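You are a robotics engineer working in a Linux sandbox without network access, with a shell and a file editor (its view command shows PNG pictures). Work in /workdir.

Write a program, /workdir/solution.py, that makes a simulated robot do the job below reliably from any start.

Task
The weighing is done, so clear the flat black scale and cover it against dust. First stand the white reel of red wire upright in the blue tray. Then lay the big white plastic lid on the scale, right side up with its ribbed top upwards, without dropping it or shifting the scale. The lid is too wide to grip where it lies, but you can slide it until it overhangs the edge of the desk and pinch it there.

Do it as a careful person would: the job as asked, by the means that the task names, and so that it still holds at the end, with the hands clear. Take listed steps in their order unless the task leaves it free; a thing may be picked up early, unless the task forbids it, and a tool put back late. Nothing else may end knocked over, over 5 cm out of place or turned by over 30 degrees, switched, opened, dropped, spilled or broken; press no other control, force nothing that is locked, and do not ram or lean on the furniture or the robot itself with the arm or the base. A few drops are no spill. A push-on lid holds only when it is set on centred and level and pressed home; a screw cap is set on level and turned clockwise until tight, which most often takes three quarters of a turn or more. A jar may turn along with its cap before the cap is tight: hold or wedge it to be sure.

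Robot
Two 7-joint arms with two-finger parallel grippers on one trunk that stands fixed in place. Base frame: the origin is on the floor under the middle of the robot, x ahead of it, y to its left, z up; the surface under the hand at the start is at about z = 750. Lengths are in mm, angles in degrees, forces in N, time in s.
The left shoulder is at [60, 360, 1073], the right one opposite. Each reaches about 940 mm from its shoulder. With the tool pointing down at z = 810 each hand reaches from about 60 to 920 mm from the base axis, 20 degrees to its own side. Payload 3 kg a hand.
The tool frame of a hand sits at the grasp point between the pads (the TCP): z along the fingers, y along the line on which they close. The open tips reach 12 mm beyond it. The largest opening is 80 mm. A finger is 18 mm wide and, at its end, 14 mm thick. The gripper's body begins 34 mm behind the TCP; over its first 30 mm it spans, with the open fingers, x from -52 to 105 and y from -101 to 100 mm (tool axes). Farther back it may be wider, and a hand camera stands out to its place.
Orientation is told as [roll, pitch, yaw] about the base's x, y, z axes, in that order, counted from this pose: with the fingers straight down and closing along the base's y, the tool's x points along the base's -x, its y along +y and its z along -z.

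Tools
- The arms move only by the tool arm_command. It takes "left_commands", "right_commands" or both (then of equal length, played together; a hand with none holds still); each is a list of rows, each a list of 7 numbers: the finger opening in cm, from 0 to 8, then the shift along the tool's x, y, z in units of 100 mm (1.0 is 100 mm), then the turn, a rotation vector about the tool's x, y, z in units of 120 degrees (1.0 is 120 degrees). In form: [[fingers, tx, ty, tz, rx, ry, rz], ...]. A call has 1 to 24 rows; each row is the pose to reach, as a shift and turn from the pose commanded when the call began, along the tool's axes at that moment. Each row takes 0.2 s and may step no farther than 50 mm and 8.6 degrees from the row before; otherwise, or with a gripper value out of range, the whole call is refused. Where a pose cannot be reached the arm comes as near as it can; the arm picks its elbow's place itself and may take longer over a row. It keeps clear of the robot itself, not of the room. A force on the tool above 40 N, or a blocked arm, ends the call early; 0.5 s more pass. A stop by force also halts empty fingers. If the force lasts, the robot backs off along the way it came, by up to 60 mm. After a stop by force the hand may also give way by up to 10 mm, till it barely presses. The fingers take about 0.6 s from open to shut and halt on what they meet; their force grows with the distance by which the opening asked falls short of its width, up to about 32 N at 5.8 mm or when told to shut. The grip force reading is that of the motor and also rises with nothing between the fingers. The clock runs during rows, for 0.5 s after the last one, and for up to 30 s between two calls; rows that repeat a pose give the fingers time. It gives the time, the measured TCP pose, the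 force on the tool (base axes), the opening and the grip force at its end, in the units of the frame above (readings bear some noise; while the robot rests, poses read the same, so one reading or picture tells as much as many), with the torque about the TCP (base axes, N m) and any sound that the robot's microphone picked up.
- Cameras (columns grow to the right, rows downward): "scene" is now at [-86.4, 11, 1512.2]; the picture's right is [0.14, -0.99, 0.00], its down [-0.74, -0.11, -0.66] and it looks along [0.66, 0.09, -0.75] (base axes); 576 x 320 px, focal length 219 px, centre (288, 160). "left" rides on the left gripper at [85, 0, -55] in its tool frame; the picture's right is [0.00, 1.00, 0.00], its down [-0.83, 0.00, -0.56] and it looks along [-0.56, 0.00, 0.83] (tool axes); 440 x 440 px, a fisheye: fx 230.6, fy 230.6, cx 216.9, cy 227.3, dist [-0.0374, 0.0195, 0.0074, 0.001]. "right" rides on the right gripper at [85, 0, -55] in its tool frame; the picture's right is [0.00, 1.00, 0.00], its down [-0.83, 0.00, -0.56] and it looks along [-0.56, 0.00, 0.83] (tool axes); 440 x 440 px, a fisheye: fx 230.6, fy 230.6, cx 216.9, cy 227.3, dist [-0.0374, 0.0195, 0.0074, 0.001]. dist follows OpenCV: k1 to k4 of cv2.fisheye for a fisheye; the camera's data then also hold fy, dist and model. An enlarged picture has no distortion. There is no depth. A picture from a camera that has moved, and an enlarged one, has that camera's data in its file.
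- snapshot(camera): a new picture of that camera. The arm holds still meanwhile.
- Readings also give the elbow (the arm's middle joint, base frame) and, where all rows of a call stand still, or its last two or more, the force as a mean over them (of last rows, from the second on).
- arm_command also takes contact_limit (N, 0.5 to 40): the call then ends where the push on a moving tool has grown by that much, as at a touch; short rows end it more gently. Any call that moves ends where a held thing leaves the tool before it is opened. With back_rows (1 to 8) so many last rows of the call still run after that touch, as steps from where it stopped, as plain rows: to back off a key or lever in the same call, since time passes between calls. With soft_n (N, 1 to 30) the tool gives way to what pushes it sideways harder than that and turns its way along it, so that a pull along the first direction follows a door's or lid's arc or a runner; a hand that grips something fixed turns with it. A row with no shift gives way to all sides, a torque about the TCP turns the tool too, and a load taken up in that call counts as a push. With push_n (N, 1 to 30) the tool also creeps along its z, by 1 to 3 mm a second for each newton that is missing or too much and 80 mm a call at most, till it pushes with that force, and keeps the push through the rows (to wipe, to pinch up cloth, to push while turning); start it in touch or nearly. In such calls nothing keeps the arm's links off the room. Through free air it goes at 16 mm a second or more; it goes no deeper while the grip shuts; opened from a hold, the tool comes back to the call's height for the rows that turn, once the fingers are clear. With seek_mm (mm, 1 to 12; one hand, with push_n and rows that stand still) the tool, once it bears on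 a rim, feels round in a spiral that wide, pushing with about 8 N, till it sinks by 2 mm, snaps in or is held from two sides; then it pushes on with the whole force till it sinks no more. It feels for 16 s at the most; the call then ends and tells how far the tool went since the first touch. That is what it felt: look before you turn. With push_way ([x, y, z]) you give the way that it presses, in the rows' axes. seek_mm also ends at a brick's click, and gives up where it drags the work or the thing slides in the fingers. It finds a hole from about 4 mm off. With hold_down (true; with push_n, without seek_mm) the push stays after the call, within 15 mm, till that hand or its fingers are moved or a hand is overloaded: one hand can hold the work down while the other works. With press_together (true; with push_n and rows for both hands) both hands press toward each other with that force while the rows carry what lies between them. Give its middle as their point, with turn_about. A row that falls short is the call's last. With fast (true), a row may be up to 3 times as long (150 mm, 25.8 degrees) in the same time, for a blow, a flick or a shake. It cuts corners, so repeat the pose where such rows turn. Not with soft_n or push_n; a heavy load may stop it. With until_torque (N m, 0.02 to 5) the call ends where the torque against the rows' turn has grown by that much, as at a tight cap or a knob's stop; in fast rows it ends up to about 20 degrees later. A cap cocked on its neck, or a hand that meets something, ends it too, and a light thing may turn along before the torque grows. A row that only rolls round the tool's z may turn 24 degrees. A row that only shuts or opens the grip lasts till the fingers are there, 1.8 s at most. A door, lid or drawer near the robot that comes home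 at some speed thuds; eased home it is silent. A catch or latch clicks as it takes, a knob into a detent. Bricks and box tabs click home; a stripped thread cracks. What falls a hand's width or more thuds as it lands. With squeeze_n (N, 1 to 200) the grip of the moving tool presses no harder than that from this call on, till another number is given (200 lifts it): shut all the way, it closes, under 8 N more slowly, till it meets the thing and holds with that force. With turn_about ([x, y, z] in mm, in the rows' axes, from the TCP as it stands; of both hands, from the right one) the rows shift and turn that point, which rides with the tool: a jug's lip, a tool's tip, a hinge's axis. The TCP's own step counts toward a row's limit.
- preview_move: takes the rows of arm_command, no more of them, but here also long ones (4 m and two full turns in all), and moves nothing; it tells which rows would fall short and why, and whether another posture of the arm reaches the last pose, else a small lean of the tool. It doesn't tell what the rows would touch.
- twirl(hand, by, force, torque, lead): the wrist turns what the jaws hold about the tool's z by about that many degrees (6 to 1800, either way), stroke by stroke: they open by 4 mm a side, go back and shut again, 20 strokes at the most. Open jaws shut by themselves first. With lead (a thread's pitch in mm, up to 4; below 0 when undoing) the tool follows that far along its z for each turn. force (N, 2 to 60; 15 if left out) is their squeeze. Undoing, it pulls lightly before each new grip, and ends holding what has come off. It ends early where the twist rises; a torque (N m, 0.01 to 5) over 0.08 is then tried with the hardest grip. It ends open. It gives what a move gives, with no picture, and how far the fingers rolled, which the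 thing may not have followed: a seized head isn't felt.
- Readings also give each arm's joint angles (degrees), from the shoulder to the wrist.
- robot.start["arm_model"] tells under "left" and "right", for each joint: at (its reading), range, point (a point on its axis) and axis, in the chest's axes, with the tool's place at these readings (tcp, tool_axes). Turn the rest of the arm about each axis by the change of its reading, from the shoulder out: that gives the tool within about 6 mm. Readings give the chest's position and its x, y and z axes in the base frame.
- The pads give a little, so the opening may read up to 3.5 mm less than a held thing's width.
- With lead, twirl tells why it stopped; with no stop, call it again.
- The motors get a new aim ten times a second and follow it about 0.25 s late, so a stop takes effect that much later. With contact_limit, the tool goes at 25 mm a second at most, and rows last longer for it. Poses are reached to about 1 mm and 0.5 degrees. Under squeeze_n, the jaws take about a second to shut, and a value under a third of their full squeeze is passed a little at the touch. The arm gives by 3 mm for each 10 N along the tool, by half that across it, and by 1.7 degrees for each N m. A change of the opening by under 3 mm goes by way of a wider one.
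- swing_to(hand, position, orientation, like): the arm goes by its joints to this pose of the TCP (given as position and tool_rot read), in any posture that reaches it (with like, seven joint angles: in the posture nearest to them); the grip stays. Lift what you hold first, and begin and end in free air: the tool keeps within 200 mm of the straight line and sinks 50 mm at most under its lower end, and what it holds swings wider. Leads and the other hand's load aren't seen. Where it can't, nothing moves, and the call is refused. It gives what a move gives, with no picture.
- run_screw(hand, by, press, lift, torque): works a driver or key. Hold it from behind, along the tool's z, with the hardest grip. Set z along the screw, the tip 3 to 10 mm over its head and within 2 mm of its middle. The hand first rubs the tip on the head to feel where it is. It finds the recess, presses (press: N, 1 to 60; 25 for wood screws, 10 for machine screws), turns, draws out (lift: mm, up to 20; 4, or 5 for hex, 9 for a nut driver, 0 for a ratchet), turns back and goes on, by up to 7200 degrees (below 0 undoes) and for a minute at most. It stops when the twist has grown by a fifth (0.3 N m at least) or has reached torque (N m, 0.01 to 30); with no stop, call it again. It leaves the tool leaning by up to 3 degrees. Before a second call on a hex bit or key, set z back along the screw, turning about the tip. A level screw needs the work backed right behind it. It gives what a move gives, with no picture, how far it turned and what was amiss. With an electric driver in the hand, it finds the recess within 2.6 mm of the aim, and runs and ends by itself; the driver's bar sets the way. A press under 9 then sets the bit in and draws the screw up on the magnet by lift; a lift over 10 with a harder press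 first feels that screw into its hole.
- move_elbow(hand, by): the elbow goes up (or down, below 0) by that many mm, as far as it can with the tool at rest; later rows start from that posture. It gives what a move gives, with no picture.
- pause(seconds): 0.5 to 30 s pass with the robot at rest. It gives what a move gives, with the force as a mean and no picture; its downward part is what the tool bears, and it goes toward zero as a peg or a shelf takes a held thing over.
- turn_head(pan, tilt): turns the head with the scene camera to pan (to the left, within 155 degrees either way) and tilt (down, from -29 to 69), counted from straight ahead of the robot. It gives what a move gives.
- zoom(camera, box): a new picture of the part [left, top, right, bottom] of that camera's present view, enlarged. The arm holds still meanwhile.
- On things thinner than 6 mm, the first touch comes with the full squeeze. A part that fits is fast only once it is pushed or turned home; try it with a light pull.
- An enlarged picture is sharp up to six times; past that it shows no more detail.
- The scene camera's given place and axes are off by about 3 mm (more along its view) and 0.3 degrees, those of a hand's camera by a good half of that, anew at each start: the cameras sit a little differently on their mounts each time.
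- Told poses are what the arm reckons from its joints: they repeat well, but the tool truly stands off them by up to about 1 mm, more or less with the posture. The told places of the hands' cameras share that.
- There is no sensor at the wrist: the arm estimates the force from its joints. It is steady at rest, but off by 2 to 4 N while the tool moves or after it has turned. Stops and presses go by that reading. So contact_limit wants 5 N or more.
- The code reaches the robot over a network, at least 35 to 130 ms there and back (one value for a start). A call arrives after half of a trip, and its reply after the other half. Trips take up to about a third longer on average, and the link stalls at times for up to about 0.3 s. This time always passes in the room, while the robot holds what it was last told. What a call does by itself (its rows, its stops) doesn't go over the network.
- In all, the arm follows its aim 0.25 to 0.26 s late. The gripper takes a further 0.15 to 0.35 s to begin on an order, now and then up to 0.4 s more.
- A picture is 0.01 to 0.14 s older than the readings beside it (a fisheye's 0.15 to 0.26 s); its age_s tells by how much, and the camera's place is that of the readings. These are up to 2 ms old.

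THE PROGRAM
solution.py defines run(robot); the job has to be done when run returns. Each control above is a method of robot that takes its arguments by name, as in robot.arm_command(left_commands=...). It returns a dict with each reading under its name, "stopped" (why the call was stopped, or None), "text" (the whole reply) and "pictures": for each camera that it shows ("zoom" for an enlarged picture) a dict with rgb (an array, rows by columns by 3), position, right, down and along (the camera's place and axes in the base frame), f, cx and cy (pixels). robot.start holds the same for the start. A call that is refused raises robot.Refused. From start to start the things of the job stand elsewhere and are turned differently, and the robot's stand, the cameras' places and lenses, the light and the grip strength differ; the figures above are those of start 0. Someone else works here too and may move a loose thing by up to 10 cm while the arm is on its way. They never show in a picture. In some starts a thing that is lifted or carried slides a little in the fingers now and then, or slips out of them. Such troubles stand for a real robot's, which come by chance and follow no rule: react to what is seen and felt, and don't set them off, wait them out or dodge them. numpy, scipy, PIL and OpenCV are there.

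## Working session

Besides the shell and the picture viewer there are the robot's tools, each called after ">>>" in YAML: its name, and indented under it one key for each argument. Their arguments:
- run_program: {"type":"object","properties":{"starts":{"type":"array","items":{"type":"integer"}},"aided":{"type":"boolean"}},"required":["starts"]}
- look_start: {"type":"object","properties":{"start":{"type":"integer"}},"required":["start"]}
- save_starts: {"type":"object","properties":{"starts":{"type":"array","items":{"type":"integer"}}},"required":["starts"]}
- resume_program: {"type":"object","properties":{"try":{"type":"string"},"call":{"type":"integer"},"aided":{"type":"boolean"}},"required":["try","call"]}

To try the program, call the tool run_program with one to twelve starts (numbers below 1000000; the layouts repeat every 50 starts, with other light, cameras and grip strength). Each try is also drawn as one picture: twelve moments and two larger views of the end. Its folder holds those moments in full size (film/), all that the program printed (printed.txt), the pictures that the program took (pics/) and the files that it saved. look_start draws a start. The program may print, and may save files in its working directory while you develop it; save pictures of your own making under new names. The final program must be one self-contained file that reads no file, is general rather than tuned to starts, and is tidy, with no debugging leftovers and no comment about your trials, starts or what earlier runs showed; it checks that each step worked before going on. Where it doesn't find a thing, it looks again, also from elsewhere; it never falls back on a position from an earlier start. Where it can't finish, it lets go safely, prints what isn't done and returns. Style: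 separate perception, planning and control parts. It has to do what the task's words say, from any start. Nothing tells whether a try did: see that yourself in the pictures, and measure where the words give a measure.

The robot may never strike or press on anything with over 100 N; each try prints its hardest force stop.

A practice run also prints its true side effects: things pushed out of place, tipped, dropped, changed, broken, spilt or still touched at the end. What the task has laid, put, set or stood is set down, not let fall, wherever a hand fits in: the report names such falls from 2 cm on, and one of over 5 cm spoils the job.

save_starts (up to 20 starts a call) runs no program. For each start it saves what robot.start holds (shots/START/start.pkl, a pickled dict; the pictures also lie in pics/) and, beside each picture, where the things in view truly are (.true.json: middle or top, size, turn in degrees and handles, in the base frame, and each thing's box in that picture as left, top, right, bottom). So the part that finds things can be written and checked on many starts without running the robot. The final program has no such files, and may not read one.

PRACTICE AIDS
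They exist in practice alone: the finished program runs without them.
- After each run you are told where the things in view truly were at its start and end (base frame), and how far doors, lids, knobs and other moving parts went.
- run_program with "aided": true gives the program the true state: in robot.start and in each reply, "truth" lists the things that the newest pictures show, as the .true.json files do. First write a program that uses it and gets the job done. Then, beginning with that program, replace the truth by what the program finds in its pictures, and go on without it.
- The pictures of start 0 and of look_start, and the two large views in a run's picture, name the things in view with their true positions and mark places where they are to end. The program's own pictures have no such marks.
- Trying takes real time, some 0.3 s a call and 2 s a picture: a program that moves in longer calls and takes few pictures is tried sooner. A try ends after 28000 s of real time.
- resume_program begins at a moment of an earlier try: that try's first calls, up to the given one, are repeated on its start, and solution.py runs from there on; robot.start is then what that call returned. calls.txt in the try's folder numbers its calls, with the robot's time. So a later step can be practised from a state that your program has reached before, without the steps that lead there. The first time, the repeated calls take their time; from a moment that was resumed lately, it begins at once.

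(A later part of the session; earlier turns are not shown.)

```bash
cd /workdir && sed -n 940,1335p solution.py
```

```text
        self.scale, self.lid, self.tray = (found[shape].at_height(DESK_Z)
                                           for shape in (SCALE, LID, TRAY))

    def views_over(self, hand, point):
        """Pictures from above point and, if more are asked for, from the hand's own side of it."""
        side = np.sign(SHOULDERS[hand][1])
        for ahead, aside in ((0, 0), (-60, 40), (60, 10), (0, 90)):
            self.arms.move(**{hand: vantage(hand, point + [ahead, side * aside, 0])})
            yield self.arms.look(hand)

    def find_lid(self, hand, guess=None):
        guess = guess or self.lid
        for view in self.views_over(hand, guess.position):
            lid = locate(view, LID, guess, 250)
            if lid:
                self.lid = lid
                return lid
        raise Setback("the lid was not found")

    def measure_scale(self):
        """Measures the bare scale and the desk's edge before it."""
        for view in self.views_over("left", self.scale.position):
            scale = locate(view.without(LID, self.lid), SCALE, self.scale, 200)
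            edge = scale and locate_desk_edge(view, scale)
            if edge:
                self.scale, self.edge = facing_display(view, scale).at_height(DESK_Z), edge
                return
        raise Setback("the scale and the desk's edge were not found")

    def find_lid_and_scale(self):
        lid = self.find_lid("right")
        if self.edge is None or gap(lid, SCALE, self.scale) > 0:
            self.measure_scale()

    def find_reel(self, guess):
        """Looks for the reel round a guessed pose, with the right hand leaning over it."""
        for standoff, shift in ((140, (0, 0, 0)), (220, (0, 0, 0)), (200, (-60, -70, 0))):
            grip = reel_grip(guess.position + shift)
            self.arms.reach("leaning", leaning_hand(grip, standoff))
            view = self.arms.look("right")
            for z in (guess.position[2], DESK_Z, DESK_Z + SCALE.height):
                reel = locate(view, REEL, guess.at_height(z), standoff + 40)
                if reel:
                    self.reel = reel
                    return reel
        raise Setback("the reel was not found standing")

    # ----- The reel ----------------------------------------------------------

    def stand_reel_in_tray(self):
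        self.arms.move(left=parked("left"))
        if self.reel_stands_in_tray():
            return
        self.pick_reel()
        self.carry_reel()
        self.set_reel_down()
        if not self.reel_stands_in_tray():
            raise Setback("the reel does not stand in the tray")

    def reel_stands_in_tray(self):
        reel = self.find_reel(self.reel or self.scale.shifted(SCALE.height * UP))
        if level_distance(reel.position, self.tray.position) < 200:
            view = self.arms.look("right").without(REEL, reel)
            tray = locate(view, TRAY, self.tray, 150, least_seen=0.4)
            self.tray = (tray or self.tray).at_height(DESK_Z)
        return stands_in(reel, self.tray)

    def pick_reel(self):
        """Closes in on the reel, looking again at each stage, and grips it."""
        arms = self.arms
        arms.grip("right", OPEN, settle=0)
        for _ in range(ATTEMPTS):
            aimed = self.reel
            before = leaning_hand(reel_grip(aimed.position), 65)
            arms.move(right=before)
            self.reel = locate(arms.look("right"), REEL, aimed, 130) or self.find_reel(aimed)
            if level_distance(self.reel.position, aimed.position) > 8:
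                continue
            if self.straddle_reel():
                break
            arms.move(right=before, step=15)
        else:
            raise Setback("the fingers did not get round the reel")
        self.held = REEL
        arms.grip("right", SHUT, squeeze_n=200)
        self.check_hold(REEL_WIDTHS)

    def straddle_reel(self):
        """Brings the open fingers down beside the reel. Tells whether it is between them."""
        arms, foot = self.arms, self.reel.position
        if arms.feel(right=leaning_hand(reel_grip(foot)), force=12, step=5):
            height = arms.aim["right"].position[2] + 4 - foot[2]
            if height > REEL.height + 4:
                return False
            # A finger has met something low next to the reel, so take it by its upper flange.
            arms.move(right=leaning_hand(foot + height * UP), step=5)
        seen = locate(arms.look("right"), REEL, self.reel, 40, least_seen=0.3)
        return seen is not None and level_distance(seen.position, foot) < 6

    def check_hold(self, widths):
        if not widths[0] < self.arms.width("right") < widths[1]:
            self.arms.grip("right", SHUT)
        if not widths[0] < self.arms.width("right") < widths[1]:
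            raise Setback(f"the {self.held.name} is not in the fingers")

    def move_reel(self, position, step):
        """Takes the held reel's foot to position, then looks at how it hangs."""
        arms = self.arms
        before = arms.aim["right"]
        grip = before.position + position - self.reel.position
        try:
            arms.move(right=leaning_hand(grip), step=step)
        finally:
            self.reel = self.reel.carried(before, arms.aim["right"])
        self.check_hold(REEL_WIDTHS)
        view = arms.look("right")
        self.reel = locate(view, REEL, self.reel, 30, least_seen=0.3) or self.reel
        return view

    def carry_reel(self):
        """Carries the reel low until it hangs over the middle of the tray."""
        self.move_reel(self.reel.at_height(REEL_CARRY_Z).position, step=10)
        start = self.reel.at_height(REEL_CARRY_Z).position
        self.move_reel(reel_route(start, reel_spot(self.tray), self.lid), step=25)
        for _ in range(ATTEMPTS):
            view = self.move_reel(reel_spot(self.tray), step=25)
            tray = locate(view.without(REEL, self.reel), TRAY, self.tray, 150, least_seen=0.3)
            self.tray = (tray or self.find_tray()).at_height(DESK_Z)
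            if tray and level_distance(self.reel.position, reel_spot(tray)) < 6:
                return
        raise Setback("the reel did not get over the tray")

    def find_tray(self):
        """Draws the held reel back from where the tray was, and looks for the tray."""
        for back in ((-110, 0, 0), (-130, 90, 0)):
            view = self.move_reel(reel_spot(self.tray) + back, step=25)
            tray = locate(view.without(REEL, self.reel), TRAY, self.tray, 200, least_seen=0.3)
            if tray:
                return tray
        raise Setback("the tray was not found")

    def set_reel_down(self):
        """Lowers the reel until it stands, lets go and draws back."""
        arms = self.arms
        before = arms.aim["right"]
        for _ in range(2):
            lowest = arms.aim["right"].at_height(DESK_Z + REEL_GRIP_HEIGHT - 6)
            holding = arms.width("right") > REEL_WIDTHS[0]
            if not holding or arms.feel(right=lowest, force=5):
                break
        self.reel = self.reel.carried(before, arms.aim["right"]).at_height(DESK_Z)
        arms.grip("right", OPEN)
        self.held = None
        arms.move(right=leaning_hand(arms.aim["right"].position, 110), step=20)

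    # ----- The lid -----------------------------------------------------------

    def cover_scale(self):
        self.point_right_hand_down()
        self.find_lid_and_scale()
        if not covers(self.lid, self.scale):
            self.slide_lid_out()
            self.pinch_lid()
            self.carry_lid()
            self.lay_lid_down()
        self.centre_lid()

    def point_right_hand_down(self):
        arms = self.arms
        arms.move(left=parked("left"))
        if arms.posture != "down":
            x, y, _ = arms.aim["right"].position
            over = np.array([np.clip(x, 400, 650), np.clip(y, -200, 100), CLEAR_Z + 50])
            arms.move(right=Pose(over, arms.aim["right"].rotation) if arms.posture == "leaning"
                      else pinching_hand([350, 60, CLEAR_Z], 0, 25))
            arms.reach("down", down_hand(over))

    def slide_lid_out(self):
        """Slides the lid until a long side overhangs the desk's edge beside the scale.

        Two hands shove it. If it has tipped over the desk's corner, one first drags it back;
        if it is cramped or its skirt catches, one pushes it on. Each further try is a bit firmer.
        """
        stuck = False
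        for count, margin in enumerate((4, 7, 7, 7, 8, 8, 9, 9)):
            lid, spot = self.lid.flat(), pinch_spot(self.scale, self.edge)
            if gap(lid, SCALE, self.scale) < -10:
                if in_line(lid, spot, 22):
                    return
                raise Setback("the lid lies on part of the scale and cannot be pinched there")
            if in_line(lid, spot, margin) and -14 < lid.position[1] - spot.position[1] < 30:
                return
            scene = (lid, spot, self.scale, self.tray)
            plan = self.lid.tilt < 2.5 and (not stuck and plan_shove(*scene) or plan_push(*scene))
            caught = False
            if plan:
                caught = self.shove_lid(*plan, force=22 + 2 * count)
            else:
                self.drag_lid(*plan_drag(*scene), press=2 + 0.3 * count)
            self.clear_hands()
            self.arms.move(left=vantage("left", self.scale.position))
            self.find_lid_and_scale()
            stuck = not stuck and (caught or way_left(lid, self.lid) < 6)
        raise Setback("the lid did not slide to the desk's edge")

    def shove_lid(self, hold, track, force):
        """Sets the hold's hands down and slides the lid along the track. Tells if it caught."""
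        arms, paths = self.arms, hold.paths(track)
        landings = {hand: path[0] for hand, path in paths.items()}
        arms.opening.update(dict.fromkeys(paths, hold.opening))
        arms.move(**{hand: landings[hand].at_height(CLEAR_Z) if hand in paths else parked(hand)
                     for hand in SHOULDERS})
        arms.move(**{hand: pose.shifted(35 * UP) for hand, pose in landings.items()}, step=25)
        if self.lid_has_moved() or arms.feel(**landings, force=8, step=5) or self.lid_has_moved():
            return False
        arms.move(**{hand: path[1] for hand, path in paths.items()}, step=4, settle=0)
        leader = next(iter(paths))
        try:
            caught = arms.trace({hand: path[2:-1] + 2 * path[-2:-1]
                                 for hand, path in paths.items()}, force)
        finally:
            self.lid = self.lid.carried(paths[leader][1], arms.aim[leader])
        arms.move(**{hand: path[-1].carried(path[-2], arms.aim[hand])
                     for hand, path in paths.items()}, step=5, settle=0)
        return caught

    def drag_lid(self, start, end, press):
        """Sets the right hand's finger tips on the lid, press mm past the touch, and draws it."""
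        arms = self.arms
        top = DESK_Z + LID.height + TIP
        arms.move(right=start.at_height(CLEAR_Z), left=parked("left"))
        arms.move(right=start.at_height(top + 35), step=25)
        if arms.feel(right=start.at_height(top - 12), force=5) and not self.lid_has_moved():
            pressing = arms.pose("right").position[2] - press
            arms.move(right=start.at_height(pressing))
            arms.feel(right=end.at_height(pressing), force=20, step=1.5)

    def lid_has_moved(self):
        """Checks, with both hands' cameras, whether somebody has moved the lid meanwhile.

        Where a look from above has shown an alarm to be false, it is not raised again.
        """
        if self.alarm and level_distance(self.alarm.position, self.lid.position) < 5:
            return False
        views = [self.arms.look(hand) for hand in SHOULDERS]
        fit = fit_outline(views, LID, self.lid.flat(), SLIDING)
        moved = fit.support < 0.45 or level_distance(fit.pose.position, self.lid.position) > 14
        self.alarm = self.lid if moved else None
        return moved

    def pinch_lid(self):
        """Hooks the lower finger under the lid's overhanging side and grips."""
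        arms = self.arms
        arms.move(left=parked("left"))
        arms.move(right=down_hand([450, -100, CLEAR_Z + 50]))
        arms.reach("pinching", pinching_hand([340, 40, CLEAR_Z], 0, 15))
        point, yaw = plan_pinch(self.find_lid("left"), self.edge, cover_spot(self.scale))
        arms.move(right=hook_pose(point, yaw, self.lid, self.edge).shifted(70 * UP))
        lid = self.find_lid("left")
        margin = 22 if gap(lid, SCALE, self.scale) < 0 else 11
        if not in_line(lid, pinch_spot(self.scale, self.edge), margin):
            raise Setback("the lid no longer overhangs as the pinch needs")
        point, yaw = plan_pinch(lid, self.edge, cover_spot(self.scale))
        hook = hook_pose(point, yaw, lid, self.edge)
        arms.move(right=hook.shifted(70 * UP), settle=0)
        if arms.feel(right=hook, force=12, step=5):
            raise Setback("the finger met something beside the lid")
        self.held = LID
        arms.move(right=pinching_hand(point, yaw, PINCH_PITCH), step=5, turn=4)
        arms.grip("right", SHUT, settle=1, squeeze_n=7)
        arms.grip("right", SHUT, squeeze_n=200)
        self.check_hold(LID_WIDTHS)

    def move_lid(self, *poses, step, turn=2):
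        """Moves the hand that holds the lid."""
        arms = self.arms
        before = arms.aim["right"]
        try:
            for pose in poses:
                arms.move(right=pose, step=step, turn=turn)
        finally:
            after = arms.aim["right"]
            turned = about_z(bearing(after.rotation[:, 2]) - bearing(before.rotation[:, 2]))
            self.lid = self.lid.turned(turned, before.position)
            self.lid = self.lid.shifted(after.position - before.position)
        self.check_hold(LID_WIDTHS)

    def carry_lid(self):
        """Lifts the lid just clear of the scale and carries it there, along the desk's edge."""
        arms = self.arms
        hand = arms.aim["right"]
        yaw = bearing(hand.rotation[:, 2])
        self.move_lid(*(carrying_hand(hand.at_height(DESK_Z + height).position, yaw)
                        for height in (50, 76)), step=8)
        goal = cover_spot(self.scale)
        for _ in range(2 * ATTEMPTS):
            lid, hand = self.find_lid("left"), arms.aim["right"]
            if lid.tilt > 12:
                raise Setback("the lid hangs too steeply in the fingers")
            sag = LID_CARRY_Z - LID.rim(lid)[:, 2].min()
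            point, yaw = plan_release(hand, lid, goal, self.edge)
            way = (point - hand.position) * [1, 1, 0]
            if np.linalg.norm(way) < 4 and abs(skew(lid, goal)) < 1.5:
                return
            if abs(sag) > 5:
                # Raising the hand also flattens it, which lifts the far side as much again.
                self.move_lid(carrying_hand(hand.position + 0.6 * sag * UP,
                                            bearing(hand.rotation[:, 2])), step=8)
            else:
                self.move_lid(carrying_hand(hand.position + way, yaw), step=18)
        raise Setback("the lid did not get over the scale")

    def lay_lid_down(self, lead=10):
        """Sets the lid's far side on the desk, lets the near side sink, and unhooks."""
        arms = self.arms
        hand = arms.aim["right"]
        yaw = bearing(hand.rotation[:, 2])
        if arms.width("right") < LID_WIDTHS[1]:
            self.move_lid(*plan_lowering(hand.position, yaw, lead), step=4, turn=1)
            arms.ease_open("right", 48)
        arms.grip("right", OPEN)
        hand = arms.aim["right"]
        lid = self.find_lid("left", self.lid.flat())
        point = hand.at_height(min(hand.position[2], DESK_Z + PINCH_HEIGHT + 4)).position
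        hook = hook_pose(point, yaw, lid, self.edge)
        arms.move(right=hook, step=5, turn=4)
        self.held = None
        arms.move(right=hook.at_height(DESK_Z + 110), step=15)

    def centre_lid(self):
        """Pushes the laid lid in from the desk's edge, then along the scale towards its middle."""
        self.point_right_hand_down()
        self.find_lid("right")
        goal = cover_spot(self.scale)
        self.nudge_lid(goal, squared(goal, self.edge).yaw - 90)
        self.nudge_lid(cover_spot(self.scale, TARE_RELIEF), self.scale.yaw)
        if not covers(self.lid, self.scale):
            raise Setback("the lid does not cover the scale")

    def nudge_lid(self, goal, yaw):
        """Pushes the lid along yaw to goal, slowly: a brisk slide would trip the tare button."""
        arms = self.arms
        for _ in range(2):
            start, end = plan_nudge(self.lid, goal, yaw)
            if ((goal.position - self.lid.position) @ heading(yaw) < 8
                    or level_distance(start.position, SHOULDERS["right"]) > DOWNWARD_REACH):
                return
            arms.move(right=start.at_height(CLEAR_Z))
            arms.move(right=start.shifted(35 * UP), step=25)
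            if not arms.feel(right=start, force=12, step=5):
                arms.feel(right=end, force=12, step=0.7)
                arms.move(right=arms.aim["right"].shifted(-14 * heading(yaw)), step=5, settle=0)
            self.clear_hands()
            self.find_lid("right", goal)

    # ----- The whole ---------------------------------------------------------

    def let_go(self):
        """Sets down what is held and takes both hands up."""
        for _ in range(2):
            try:
                if self.held is REEL:
                    self.set_reel_down()
                elif self.held is LID and self.arms.width("right") > LID_WIDTHS[0]:
                    self.lay_lid_down(lead=0)
                self.held = None
                self.clear_hands()
                return True
            except Setback as setback:
                print(f"While letting go: {setback}.")
        return False

    def attempt(self, step):
        """Does a step, beginning it afresh after a setback. Tells whether it got done."""
        for _ in range(ATTEMPTS):
            try:
                step()
                return True
            except Setback as setback:
                print(f"Setback: {setback}.")
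                if not self.let_go():
                    break
        return False


def run(robot):
    job = Job(robot)
    steps = (("find the scale, the tray and the lid", job.survey),
             ("stand the reel in the tray", job.stand_reel_in_tray),
             ("lay the lid on the scale", job.cover_scale),
             ("see that the reel still stands in the tray", job.stand_reel_in_tray))
    for done, (_, step) in enumerate(steps):
        if not job.attempt(step):
            print("Not done: " + "; ".join(words for words, _ in steps[done:]) + ".")
            return
    print("Done: the reel stands in the tray and the lid covers the scale.")
```

>>> run_program:
  starts: [40,41,42,43,44,45,46,47,48,49]
  aided: false

```text
start 40: the program ran to its end; ended at 217 s after 119 calls; force stops 0; side effects: none; picture: runs/067_start40/film.png
truly, at the start (base frame, mm): red wire reel middle [560.0, 152.0, 791.0], turned -90.0 degrees; blue board tray top [840.0, -100.0, 752.0], turned -90.0 degrees; box lid middle [561.0, -236.0, 762.0], turned -110.0 degrees; parts scale middle [560.0, 170.0, 759.0], turned 180.0 degrees; parts scale tare button middle [505.0, 256.0, 769.0], slid to -0.0 (shut 0.0, open 2.0); pliers middle [693.0, 418.0, 758.0], turned -84.0 degrees; bench supply voltage knob middle [896.0, 196.0, 812.0], turned to 0.0 degrees (shut 0.0, open 270.0); bench supply current limit knob middle [896.0, 245.0, 812.0], turned to 135.0 degrees (shut 0.0, open 270.0); kit tester function knob middle [921.0, 329.0, 808.0], turned to 0.0 degrees (shut 0.0, open 270.0); cross screwdriver middle [845.0, 380.0, 765.0], turned -86.0 degrees; black supply lead middle [887.0, 122.0, 752.0]; red supply lead middle [894.0, 116.0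, 752.0]; bench supply middle [973.0, 220.0, 815.0], turned -90.0 degrees; blue board tray middle [840.0, -100.0, 761.0], turned -90.0 degrees
truly, at the end (base frame, mm): red wire reel middle [839.0, -103.0, 775.0], turned -118.0 degrees; blue board tray top [840.0, -100.0, 752.0], turned -90.0 degrees; box lid middle [558.0, 143.0, 764.0], turned -90.0 degrees; blue board tray middle [840.0, -100.0, 761.0], turned -90.0 degrees; supply lead plug middle [770.0, 65.0, 753.0], turned -90.0 degrees; driver power lead middle [971.0, -108.0, 752.0]; number 4 gate lead middle [973.0, -110.0, 752.0]; number 2 gate lead middle [983.0, -109.0, 753.0]; number 3 gate lead middle [988.0, -104.0, 753.0]; number 1 gate lead middle [992.0, -100.0, 752.0]; 4A gate lead plug middle [997.0, -202.0, 753.0], turned -110.0 degrees; red plug middle [1006.0, -63.0, 753.0], turned 122.0 degrees; green plug middle [941.0, -310.0, 753.0], turned -53.0 degrees; 2A gate lead plug middle [1013.0, -178.0, 753.0], turned 52.0 degrees; 3A gate lead plug middle [1010.0, -197.0, 753.0], turned -133.0 degrees; driver board middle [990.0, -255.0, 760.0], turned 91.0 degrees
truly, parts that move: parts scale tare button slides from 0 (shut) to 2 (open) mm: -0 at the start, -0 to 0.1 on the way, 0.1 at the end; bench supply voltage knob turns from 0 (shut) to 270 (open) degrees: 0 at the start, 0 to 0 on the way, 0 at the end; bench supply current limit knob turns from 0 (shut) to 270 (open) degrees: 135 at the start, 135 to 135 on the way, 135 at the end; kit tester function knob turns from 0 (shut) to 270 (open) degrees: 0 at the start, 0 to 0 on the way, 0 at the end; bench supply power button slides from 0 (shut) to 2 (open) mm: -0 at the start, -0 to -0 on the way, -0 at the end; pulse rate knob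 turns from 0 (shut) to 270 (open) degrees: 0 at the start, 0 to 0 on the way, 0 at the end; pulse width knob turns from 0 (shut) to 270 (open) degrees: 0 at the start, 0 to 0 on the way, 0 at the end
Done: the reel stands in the tray and the lid covers the scale.

start 41: the program ran to its end; ended at 210 s after 114 calls; force stops 0; side effects: none; picture: runs/067_start41/film.png
truly, at the start (base frame, mm): red wire reel middle [510.0, 202.0, 791.0], turned -90.0 degrees; blue board tray top [790.0, -50.0, 752.0], turned -90.0 degrees; box lid middle [483.0, -205.0, 762.0], turned -76.0 degrees; parts scale middle [510.0, 220.0, 759.0], turned 180.0 degrees; parts scale tare button middle [455.0, 306.0, 769.0], slid to -0.0 (shut 0.0, open 2.0); blue board tray middle [790.0, -50.0, 761.0], turned -90.0 degrees; pliers middle [643.0, 468.0, 758.0], turned -84.0 degrees; bench supply voltage knob middle [846.0, 246.0, 812.0], turned to 0.0 degrees (shut 0.0, open 270.0); bench supply current limit knob middle [846.0, 295.0, 812.0], turned to 135.0 degrees (shut 0.0, open 270.0)
truly, at the end (base frame, mm): red wire reel middle [790.0, -44.0, 775.0], turned -118.0 degrees; blue board tray top [790.0, -50.0, 752.0], turned -90.0 degrees; box lid middle [507.0, 193.0, 764.0], turned -90.0 degrees; blue board tray middle [790.0, -50.0, 761.0], turned -90.0 degrees; supply lead plug middle [720.0, 115.0, 753.0], turned -90.0 degrees; driver power lead middle [921.0, -58.0, 752.0]; number 4 gate lead middle [923.0, -60.0, 752.0]; number 2 gate lead middle [933.0, -59.0, 753.0]; number 3 gate lead middle [938.0, -54.0, 753.0]; number 1 gate lead middle [942.0, -50.0, 752.0]; 4A gate lead plug middle [947.0, -152.0, 753.0], turned -110.0 degrees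; green plug middle [891.0, -260.0, 753.0], turned -53.0 degrees; red plug middle [956.0, -13.0, 753.0], turned 122.0 degrees; 2A gate lead plug middle [963.0, -128.0, 753.0], turned 52.0 degrees; driver board middle [940.0, -205.0, 760.0], turned 91.0 degrees; 3A gate lead plug middle [960.0, -147.0, 753.0], turned -133.0 degrees
truly, parts that move: parts scale tare button slides from 0 (shut) to 2 (open) mm: -0 at the start, -0 to 0.1 on the way, 0.1 at the end; bench supply voltage knob turns from 0 (shut) to 270 (open) degrees: 0 at the start, 0 to 0 on the way, 0 at the end; bench supply current limit knob turns from 0 (shut) to 270 (open) degrees: 135 at the start, 135 to 135 on the way, 135 at the end; bench supply power button slides from 0 (shut) to 2 (open) mm: -0 at the start, -0 to -0 on the way, -0 at the end; kit tester function knob turns from 0 (shut) to 270 (open) degrees: 0 at the start, 0 to 0 on the way, 0 at the end
Done: the reel stands in the tray and the lid covers the scale.

start 42: the program ran to its end; ended at 215 s after 117 calls; force stops 0; side effects: none; picture: runs/067_start42/film.png
truly, at the start (base frame, mm): red wire reel middle [610.0, 202.0, 791.0], turned -90.0 degrees; blue board tray top [890.0, -50.0, 752.0], turned -90.0 degrees; box lid middle [607.0, -227.0, 762.0], turned 65.0 degrees; parts scale middle [610.0, 220.0, 759.0], turned 180.0 degrees; parts scale tare button middle [555.0, 306.0, 769.0], slid to -0.0 (shut 0.0, open 2.0); pliers middle [743.0, 468.0, 758.0], turned -84.0 degrees
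truly, at the end (base frame, mm): red wire reel middle [886.0, -50.0, 775.0], turned -115.0 degrees; blue board tray top [890.0, -50.0, 752.0], turned -90.0 degrees; box lid middle [605.0, 188.0, 764.0], turned 90.0 degrees; blue board tray middle [890.0, -50.0, 761.0], turned -90.0 degrees; supply lead plug middle [820.0, 115.0, 753.0], turned -90.0 degrees; driver power lead middle [1021.0, -58.0, 752.0]; number 4 gate lead middle [1023.0, -60.0, 752.0]; number 2 gate lead middle [1033.0, -59.0, 753.0]; number 3 gate lead middle [1038.0, -54.0, 753.0]; number 1 gate lead middle [1042.0, -50.0, 752.0]; 4A gate lead plug middle [1047.0, -153.0, 753.0], turned -110.0 degrees; red plug middle [1056.0, -13.0, 753.0], turned 122.0 degrees; green plug middle [991.0, -260.0, 753.0], turned -53.0 degrees; 2A gate lead plug middle [1063.0, -128.0, 753.0], turned 52.0 degrees; driver board middle [1040.0, -205.0, 760.0], turned 91.0 degrees; 3A gate lead plug middle [1060.0, -147.0, 753.0], turned -133.0 degrees
truly, parts that move: parts scale tare button slides from 0 (shut) to 2 (open) mm: -0 at the start, -0 to 0.1 on the way, 0.1 at the end; bench supply voltage knob turns from 0 (shut) to 270 (open) degrees: 0 at the start, 0 to 0 on the way, 0 at the end; bench supply current limit knob turns from 0 (shut) to 270 (open) degrees: 135 at the start, 135 to 135 on the way, 135 at the end; bench supply power button slides from 0 (shut) to 2 (open) mm: -0 at the start, -0 to -0 on the way, -0 at the end; kit tester function knob turns from 0 (shut) to 270 (open) degrees: 0 at the start, 0 to 0 on the way, 0 at the end
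Done: the reel stands in the tray and the lid covers the scale.

start 43: the program ran to its end; ended at 281 s after 150 calls; force stops 0; side effects: none; picture: runs/067_start43/film.png
truly, at the start (base frame, mm): red wire reel middle [560.0, 202.0, 791.0], turned -90.0 degrees; blue board tray top [840.0, -50.0, 752.0], turned -90.0 degrees; box lid middle [591.0, -78.0, 762.0], turned 180.0 degrees; parts scale middle [560.0, 220.0, 759.0], turned 180.0 degrees; parts scale tare button middle [505.0, 306.0, 769.0], slid to -0.0 (shut 0.0, open 2.0); pliers middle [693.0, 468.0, 758.0], turned -84.0 degrees; blue board tray middle [840.0, -50.0, 761.0], turned -90.0 degrees; cross screwdriver middle [845.0, 430.0, 765.0], turned -86.0 degrees; bench supply current limit knob middle [896.0, 295.0, 812.0], turned to 135.0 degrees (shut 0.0, open 270.0); bench supply voltage knob middle [896.0, 246.0, 812.0], turned to 0.0 degrees (shut 0.0, open 270.0); kit tester function knob middle [921.0, 379.0, 808.0], turned to 0.0 degrees (shut 0.0, open 270.0); practice board middle [760.0, 610.0, 753.0], turned -82.0 degrees
truly, at the end (base frame, mm): red wire reel middle [842.0, -50.0, 775.0], turned -117.0 degrees; blue board tray top [840.0, -50.0, 752.0], turned -90.0 degrees; box lid middle [560.0, 189.0, 764.0], turned 90.0 degrees; blue board tray middle [840.0, -50.0, 761.0], turned -90.0 degrees; supply lead plug middle [770.0, 115.0, 753.0], turned -90.0 degrees; driver power lead middle [971.0, -58.0, 752.0]; number 4 gate lead middle [973.0, -60.0, 752.0]; number 2 gate lead middle [983.0, -59.0, 753.0]; number 3 gate lead middle [988.0, -54.0, 753.0]; number 1 gate lead middle [992.0, -50.0, 752.0]; 4A gate lead plug middle [997.0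, -152.0, 753.0], turned -110.0 degrees; red plug middle [1006.0, -13.0, 753.0], turned 122.0 degrees; green plug middle [941.0, -260.0, 753.0], turned -53.0 degrees; 2A gate lead plug middle [1013.0, -128.0, 753.0], turned 52.0 degrees; 3A gate lead plug middle [1010.0, -147.0, 753.0], turned -133.0 degrees; driver board middle [990.0, -205.0, 760.0], turned 91.0 degrees
truly, parts that move: parts scale tare button slides from 0 (shut) to 2 (open) mm: -0 at the start, -0 to 0.1 on the way, 0.1 at the end; bench supply current limit knob turns from 0 (shut) to 270 (open) degrees: 135 at the start, 135 to 135 on the way, 135 at the end; bench supply voltage knob turns from 0 (shut) to 270 (open) degrees: 0 at the start, 0 to 0 on the way, 0 at the end; kit tester function knob turns from 0 (shut) to 270 (open) degrees: 0 at the start, 0 to 0 on the way, 0 at the end; bench supply power button slides from 0 (shut) to 2 (open) mm: -0 at the start, -0 to -0 on the way, -0 at the end; plain fibre plug's bayonet sleeve turns from 90 (shut) to 0 (open) degrees: -0 at the start, -0 to -0 on the way, -0 at the end
Done: the reel stands in the tray and the lid covers the scale.

start 44: the program ran to its end; ended at 239 s after 138 calls; force stops 0; side effects: none; picture: runs/067_start44/film.png
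truly, at the start (base frame, mm): red wire reel middle [560.0, 252.0, 791.0], turned -90.0 degrees; blue board tray top [840.0, 0.0, 752.0], turned -90.0 degrees; box lid middle [588.0, -191.0, 762.0], turned -99.0 degrees; parts scale middle [560.0, 270.0, 759.0], turned 180.0 degrees; parts scale tare button middle [505.0, 356.0, 769.0], slid to -0.0 (shut 0.0, open 2.0); pliers middle [693.0, 518.0, 758.0], turned -84.0 degrees; bench supply current limit knob middle [896.0, 345.0, 812.0], turned to 135.0 degrees (shut 0.0, open 270.0); cross screwdriver middle [845.0, 480.0, 765.0], turned -86.0 degrees; bench supply voltage knob middle [896.0, 296.0, 812.0], turned to 0.0 degrees (shut 0.0, open 270.0); kit tester function knob middle [921.0, 429.0, 808.0], turned to 0.0 degrees (shut 0.0, open 270.0); practice board middle [760.0, 660.0, 753.0], turned -82.0 degrees
truly, at the end (base frame, mm): red wire reel middle [846.0, -2.0, 775.0], turned -118.0 degrees; blue board tray top [840.0, 0.0, 752.0], turned -90.0 degrees; box lid middle [558.0, 244.0, 764.0], turned -90.0 degrees; blue board tray middle [840.0, 0.0, 761.0], turned -90.0 degrees; supply lead plug middle [770.0, 165.0, 753.0], turned -90.0 degrees; driver power lead middle [971.0, -8.0, 752.0]; number 4 gate lead middle [973.0, -10.0, 752.0]; number 2 gate lead middle [983.0, -9.0, 753.0]; number 3 gate lead middle [988.0, -4.0, 753.0]; number 1 gate lead middle [992.0, 0.0, 752.0]; 4A gate lead plug middle [997.0, -102.0, 753.0], turned -110.0 degrees; green plug middle [941.0, -210.0, 753.0], turned -53.0 degrees; driver board middle [990.0, -155.0, 760.0], turned 91.0 degrees; 2A gate lead plug middle [1013.0, -78.0, 753.0], turned 52.0 degrees; 3A gate lead plug middle [1010.0, -97.0, 753.0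], turned -133.0 degrees; red plug middle [1006.0, 37.0, 753.0], turned 122.0 degrees
truly, parts that move: parts scale tare button slides from 0 (shut) to 2 (open) mm: -0 at the start, -0 to 0.2 on the way, 0.2 at the end; bench supply current limit knob turns from 0 (shut) to 270 (open) degrees: 135 at the start, 135 to 135 on the way, 135 at the end; bench supply voltage knob turns from 0 (shut) to 270 (open) degrees: 0 at the start, 0 to 0 on the way, 0 at the end; kit tester function knob turns from 0 (shut) to 270 (open) degrees: 0 at the start, 0 to 0 on the way, 0 at the end; bench supply power button slides from 0 (shut) to 2 (open) mm: -0 at the start, -0 to -0 on the way, -0 at the end; pulse rate knob turns from 0 (shut) to 270 (open) degrees: 0 at the start, 0 to 0 on the way, 0 at the end; pulse width knob turns from 0 (shut) to 270 (open) degrees: 0 at the start, 0 to 0 on the way, 0 at the end
Done: the reel stands in the tray and the lid covers the scale.

start 45: the program ran to its end; ended at 211 s after 118 calls; force stops 0; side effects: none; picture: runs/067_start45/film.png
truly, at the start (base frame, mm): red wire reel middle [560.0, 202.0, 791.0], turned -90.0 degrees; blue board tray top [840.0, -50.0, 752.0], turned -90.0 degrees; box lid middle [556.0, -206.0, 762.0], turned 76.0 degrees; parts scale middle [560.0, 220.0, 759.0], turned 180.0 degrees; parts scale tare button middle [505.0, 306.0, 769.0], slid to -0.0 (shut 0.0, open 2.0); pliers middle [693.0, 468.0, 758.0], turned -84.0 degrees
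truly, at the end (base frame, mm): red wire reel middle [840.0, -45.0, 775.0], turned -116.0 degrees; blue board tray top [840.0, -50.0, 752.0], turned -90.0 degrees; box lid middle [561.0, 186.0, 764.0], turned 90.0 degrees; blue board tray middle [840.0, -50.0, 761.0], turned -90.0 degrees; supply lead plug middle [770.0, 115.0, 753.0], turned -90.0 degrees; driver power lead middle [971.0, -58.0, 752.0]; number 4 gate lead middle [973.0, -60.0, 752.0]; number 2 gate lead middle [983.0, -59.0, 753.0]; number 3 gate lead middle [988.0, -54.0, 753.0]; number 1 gate lead middle [992.0, -50.0, 752.0]; 4A gate lead plug middle [997.0, -152.0, 753.0], turned -110.0 degrees; red plug middle [1006.0, -13.0, 753.0], turned 122.0 degrees; green plug middle [941.0, -260.0, 753.0], turned -53.0 degrees; 2A gate lead plug middle [1013.0, -128.0, 753.0], turned 52.0 degrees; driver board middle [990.0, -205.0, 760.0], turned 91.0 degrees; 3A gate lead plug middle [1010.0, -147.0, 753.0], turned -133.0 degrees
truly, parts that move: parts scale tare button slides from 0 (shut) to 2 (open) mm: -0 at the start, -0 to 0.1 on the way, 0.1 at the end; bench supply voltage knob turns from 0 (shut) to 270 (open) degrees: 0 at the start, 0 to 0 on the way, 0 at the end; bench supply current limit knob turns from 0 (shut) to 270 (open) degrees: 135 at the start, 135 to 135 on the way, 135 at the end; bench supply power button slides from 0 (shut) to 2 (open) mm: -0 at the start, -0 to -0 on the way, -0 at the end; kit tester function knob turns from 0 (shut) to 270 (open) degrees: 0 at the start, 0 to 0 on the way, 0 at the end; pulse rate knob turns from 0 (shut) to 270 (open) degrees: 0 at the start, 0 to 0 on the way, 0 at the end; pulse width knob turns from 0 (shut) to 270 (open) degrees: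 0 at the start, 0 to 0 on the way, 0 at the end
Done: the reel stands in the tray and the lid covers the scale.

start 46: the program ran to its end; ended at 213 s after 114 calls; force stops 0; side effects: none; picture: runs/067_start46/film.png
truly, at the start (base frame, mm): red wire reel middle [610.0, 152.0, 791.0], turned -90.0 degrees; blue board tray top [890.0, -100.0, 752.0], turned -90.0 degrees; box lid middle [595.0, -248.0, 762.0], turned 104.0 degrees; parts scale middle [610.0, 170.0, 759.0], turned -180.0 degrees; parts scale tare button middle [555.0, 256.0, 769.0], slid to -0.0 (shut 0.0, open 2.0); pliers middle [743.0, 418.0, 758.0], turned -84.0 degrees; bench supply current limit knob middle [946.0, 245.0, 812.0], turned to 135.0 degrees (shut 0.0, open 270.0); bench supply voltage knob middle [946.0, 196.0, 812.0], turned to 0.0 degrees (shut 0.0, open 270.0)
truly, at the end (base frame, mm): red wire reel middle [892.0, -100.0, 775.0], turned -116.0 degrees; blue board tray top [890.0, -100.0, 752.0], turned -90.0 degrees; box lid middle [607.0, 141.0, 764.0], turned 90.0 degrees; blue board tray middle [890.0, -100.0, 761.0], turned -90.0 degrees; supply lead plug middle [820.0, 65.0, 753.0], turned -90.0 degrees; driver power lead middle [1021.0, -108.0, 752.0]; number 4 gate lead middle [1023.0, -110.0, 752.0]; number 2 gate lead middle [1033.0, -109.0, 753.0]; number 3 gate lead middle [1038.0, -104.0, 753.0]; number 1 gate lead middle [1042.0, -100.0, 752.0]; 4A gate lead plug middle [1047.0, -202.0, 753.0], turned -110.0 degrees; red plug middle [1056.0, -63.0, 753.0], turned 122.0 degrees; green plug middle [991.0, -310.0, 753.0], turned -53.0 degrees; 2A gate lead plug middle [1063.0, -177.0, 753.0], turned 52.0 degrees; 3A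 gate lead plug middle [1060.0, -197.0, 753.0], turned -133.0 degrees; driver board middle [1040.0, -255.0, 760.0], turned 92.0 degrees
truly, parts that move: parts scale tare button slides from 0 (shut) to 2 (open) mm: -0 at the start, -0 to 0.2 on the way, 0.2 at the end; bench supply current limit knob turns from 0 (shut) to 270 (open) degrees: 135 at the start, 135 to 135 on the way, 135 at the end; bench supply voltage knob turns from 0 (shut) to 270 (open) degrees: 0 at the start, 0 to 0 on the way, 0 at the end; bench supply power button slides from 0 (shut) to 2 (open) mm: -0 at the start, -0 to -0 on the way, -0 at the end; kit tester function knob turns from 0 (shut) to 270 (open) degrees: 0 at the start, 0 to 0 on the way, 0 at the end
Done: the reel stands in the tray and the lid covers the scale.

start 47: the program ran to its end; ended at 237 s after 138 calls; force stops 0; side effects: none; picture: runs/067_start47/film.png
truly, at the start (base frame, mm): red wire reel middle [560.0, 202.0, 791.0], turned -90.0 degrees; blue board tray top [840.0, -50.0, 752.0], turned -90.0 degrees; box lid middle [550.0, -210.0, 762.0], turned -110.0 degrees; parts scale middle [560.0, 220.0, 759.0], turned 180.0 degrees; parts scale tare button middle [505.0, 306.0, 769.0], slid to -0.0 (shut 0.0, open 2.0); pliers middle [693.0, 468.0, 758.0], turned -84.0 degrees; blue board tray middle [840.0, -50.0, 761.0], turned -90.0 degrees; bench supply voltage knob middle [896.0, 246.0, 812.0], turned to 0.0 degrees (shut 0.0, open 270.0); bench supply current limit knob middle [896.0, 295.0, 812.0], turned to 135.0 degrees (shut 0.0, open 270.0)
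truly, at the end (base frame, mm): red wire reel middle [843.0, -50.0, 775.0], turned -119.0 degrees; blue board tray top [840.0, -50.0, 752.0], turned -90.0 degrees; box lid middle [555.0, 193.0, 764.0], turned -90.0 degrees; blue board tray middle [840.0, -50.0, 761.0], turned -90.0 degrees; supply lead plug middle [770.0, 115.0, 753.0], turned -90.0 degrees; driver power lead middle [971.0, -58.0, 752.0]; number 4 gate lead middle [973.0, -60.0, 752.0]; number 2 gate lead middle [983.0, -59.0, 753.0]; number 3 gate lead middle [988.0, -54.0, 753.0]; number 1 gate lead middle [992.0, -50.0, 752.0]; 4A gate lead plug middle [997.0, -152.0, 753.0], turned -110.0 degrees; red plug middle [1006.0, -13.0, 753.0], turned 122.0 degrees; green plug middle [941.0, -260.0, 753.0], turned -53.0 degrees; 2A gate lead plug middle [1013.0, -128.0, 753.0], turned 52.0 degrees; driver board middle [990.0, -205.0, 760.0], turned 91.0 degrees; 3A gate lead plug middle [1010.0, -147.0, 753.0], turned -133.0 degrees
truly, parts that move: parts scale tare button slides from 0 (shut) to 2 (open) mm: -0 at the start, -0 to 0.2 on the way, 0.2 at the end; bench supply voltage knob turns from 0 (shut) to 270 (open) degrees: 0 at the start, 0 to 0 on the way, 0 at the end; bench supply current limit knob turns from 0 (shut) to 270 (open) degrees: 135 at the start, 135 to 135 on the way, 135 at the end; bench supply power button slides from 0 (shut) to 2 (open) mm: -0 at the start, -0 to -0 on the way, -0 at the end; kit tester function knob turns from 0 (shut) to 270 (open) degrees: 0 at the start, 0 to 0 on the way, 0 at the end
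Done: the reel stands in the tray and the lid covers the scale.

start 48: the program ran to its end; ended at 246 s after 131 calls; force stops 0; side effects: none; picture: runs/067_start48/film.png
truly, at the start (base frame, mm): red wire reel middle [560.0, 202.0, 791.0], turned -90.0 degrees; blue board tray top [840.0, -50.0, 752.0], turned -90.0 degrees; box lid middle [539.0, -185.0, 762.0], turned -7.0 degrees; parts scale middle [560.0, 220.0, 759.0], turned -180.0 degrees; parts scale tare button middle [505.0, 306.0, 769.0], slid to -0.0 (shut 0.0, open 2.0); pliers middle [693.0, 468.0, 758.0], turned -84.0 degrees; bench supply current limit knob middle [896.0, 295.0, 812.0], turned to 135.0 degrees (shut 0.0, open 270.0)
truly, at the end (base frame, mm): red wire reel middle [846.0, -47.0, 775.0], turned -116.0 degrees; blue board tray top [840.0, -50.0, 752.0], turned -90.0 degrees; box lid middle [556.0, 191.0, 764.0], turned -90.0 degrees; blue board tray middle [840.0, -50.0, 761.0], turned -90.0 degrees; supply lead plug middle [770.0, 115.0, 753.0], turned -90.0 degrees; driver power lead middle [971.0, -58.0, 752.0]; number 4 gate lead middle [973.0, -60.0, 752.0]; number 2 gate lead middle [983.0, -59.0, 753.0]; number 3 gate lead middle [988.0, -54.0, 753.0]; number 1 gate lead middle [992.0, -50.0, 752.0]; 4A gate lead plug middle [997.0, -152.0, 753.0], turned -110.0 degrees; red plug middle [1006.0, -13.0, 753.0], turned 122.0 degrees; green plug middle [941.0, -260.0, 753.0], turned -53.0 degrees; 2A gate lead plug middle [1013.0, -127.0, 753.0], turned 52.0 degrees; 3A gate lead plug middle [1010.0, -147.0, 753.0], turned -133.0 degrees; driver board middle [990.0, -205.0, 760.0], turned 92.0 degrees
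truly, parts that move: parts scale tare button slides from 0 (shut) to 2 (open) mm: -0 at the start, -0 to 0.2 on the way, 0.2 at the end; bench supply current limit knob turns from 0 (shut) to 270 (open) degrees: 135 at the start, 135 to 135 on the way, 135 at the end; bench supply voltage knob turns from 0 (shut) to 270 (open) degrees: 0 at the start, 0 to 0 on the way, 0 at the end; bench supply power button slides from 0 (shut) to 2 (open) mm: -0 at the start, -0 to -0 on the way, -0 at the end; kit tester function knob turns from 0 (shut) to 270 (open) degrees: 0 at the start, 0 to 0 on the way, 0 at the end
Done: the reel stands in the tray and the lid covers the scale.

start 49: the program ran to its end; ended at 220 s after 118 calls; force stops 0; side effects: none; picture: runs/067_start49/film.png
truly, at the start (base frame, mm): red wire reel middle [610.0, 152.0, 791.0], turned -90.0 degrees; blue board tray top [890.0, -100.0, 752.0], turned -90.0 degrees; box lid middle [656.0, -162.0, 762.0], turned -91.0 degrees; parts scale middle [610.0, 170.0, 759.0], turned 180.0 degrees; parts scale tare button middle [555.0, 256.0, 769.0], slid to -0.0 (shut 0.0, open 2.0); pliers middle [743.0, 418.0, 758.0], turned -84.0 degrees
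truly, at the end (base frame, mm): red wire reel middle [893.0, -100.0, 775.0], turned -121.0 degrees; blue board tray top [890.0, -100.0, 752.0], turned -90.0 degrees; box lid middle [608.0, 141.0, 764.0], turned -90.0 degrees; blue board tray middle [890.0, -100.0, 761.0], turned -90.0 degrees; supply lead plug middle [820.0, 65.0, 753.0], turned -90.0 degrees; driver power lead middle [1021.0, -108.0, 752.0]; number 4 gate lead middle [1023.0, -110.0, 752.0]; number 2 gate lead middle [1033.0, -109.0, 753.0]; number 3 gate lead middle [1038.0, -104.0, 753.0]; number 1 gate lead middle [1042.0, -100.0, 752.0]; 4A gate lead plug middle [1047.0, -203.0, 753.0], turned -110.0 degrees; red plug middle [1056.0, -63.0, 753.0], turned 122.0 degrees; green plug middle [991.0, -310.0, 753.0], turned -53.0 degrees; 2A gate lead plug middle [1063.0, -178.0, 753.0], turned 52.0 degrees; 3A gate lead plug middle [1060.0, -197.0, 753.0], turned -133.0 degrees; driver board middle [1040.0, -255.0, 760.0], turned 91.0 degrees
truly, parts that move: parts scale tare button slides from 0 (shut) to 2 (open) mm: -0 at the start, -0 to 0.1 on the way, 0.1 at the end; bench supply voltage knob turns from 0 (shut) to 270 (open) degrees: 0 at the start, 0 to 0 on the way, 0 at the end; bench supply current limit knob turns from 0 (shut) to 270 (open) degrees: 135 at the start, 135 to 135 on the way, 135 at the end; bench supply power button slides from 0 (shut) to 2 (open) mm: -0 at the start, -0 to -0 on the way, -0 at the end; kit tester function knob turns from 0 (shut) to 270 (open) degrees: 0 at the start, 0 to 0 on the way, 0 at the end
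Done: the reel stands in the tray and the lid covers the scale.
```

```bash
cd /workdir && cp solution.py dev/final_run067.py && python - <<'E'
import numpy as np
# start: (scale xy, lid xyz end, reel xyz end, tray xy)
D={40:((560,170),(558,143,764),(839,-103,775),(840,-100)),
41:((510,220),(507,193,764),(790,-44,775),(790,-50)),
42:((610,220),(605,188,764),(886,-50,775),(890,-50)),
43:((560,220),(560,189,764),(842,-50,775),(840,-50)),
44:((560,270),(558,244,764),(846,-2,775),(840,0)),
45:((560,220),(561,186,764),(840,-45,775),(840,-50)),
46:((610,170),(607,141,764),(892,-100,775),(890,-100)),
47:((560,220),(555,193,764),(843,-50,775),(840,-50)),
48:((560,220),(556,191,764),(846,-47,775),(840,-50)),
49:((610,170),(608,141,764),(893,-100,775),(890,-100))}
for s,(sc,l,r,t) in D.items():
    d=np.subtract(l[:2],sc)
    print(s,'lid off',round(float(np.hypot(*d))),'margin x',150-85-abs(d[0]),'margin y',180-110-abs(d[1]),'reel off',round(float(np.hypot(r[0]-t[0],r[1]-t[1])),1))
E
for s in 40 41 42 43 44 45 46 47 48 49; do echo "== $s: $(cat runs/067_start$s/printed.txt | tr '\n' '|')"; done; ls runs/067_start43 runs/067_start43/film; grep -il -E "heard|slip|left the|thud" runs/067_start*/calls.txt; tail -5 runs/067_start43/calls.txt | cut -c1-300
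```

```text
40 lid off 27 margin x 63 margin y 43 reel off 3.2
41 lid off 27 margin x 62 margin y 43 reel off 6.0
42 lid off 32 margin x 60 margin y 38 reel off 4.0
43 lid off 31 margin x 65 margin y 39 reel off 2.0
44 lid off 26 margin x 63 margin y 44 reel off 6.3
45 lid off 34 margin x 64 margin y 36 reel off 5.0
46 lid off 29 margin x 62 margin y 41 reel off 2.0
47 lid off 27 margin x 60 margin y 43 reel off 3.0
48 lid off 29 margin x 61 margin y 41 reel off 6.7
49 lid off 29 margin x 63 margin y 41 reel off 3.0
== 40: Done: the reel stands in the tray and the lid covers the scale.|
== 41: Done: the reel stands in the tray and the lid covers the scale.|
== 42: Done: the reel stands in the tray and the lid covers the scale.|
== 43: Done: the reel stands in the tray and the lid covers the scale.|
== 44: Done: the reel stands in the tray and the lid covers the scale.|
== 45: Done: the reel stands in the tray and the lid covers the scale.|
== 46: Done: the reel stands in the tray and the lid covers the scale.|
== 47: Done: the reel stands in the tray and the lid covers the scale.|
== 48: Done: the reel stands in the tray and the lid covers the scale.|
== 49: Done: the reel stands in the tray and the lid covers the scale.|
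runs/067_start43:
calls.txt
film
film.png
pics
printed.txt
solution.py

runs/067_start43/film:
00_0s.png
01_19s.png
02_41s.png
03_54s.png
04_72s.png
05_100s.png
06_124s.png
07_149s.png
08_179s.png
09_200s.png
10_244s.png
11_281s.png
146 273.7 s snapshot
147 274.8 s arm_command
148 280.1 s swing_to
149 280.2 s snapshot
150 280.4 s snapshot
```

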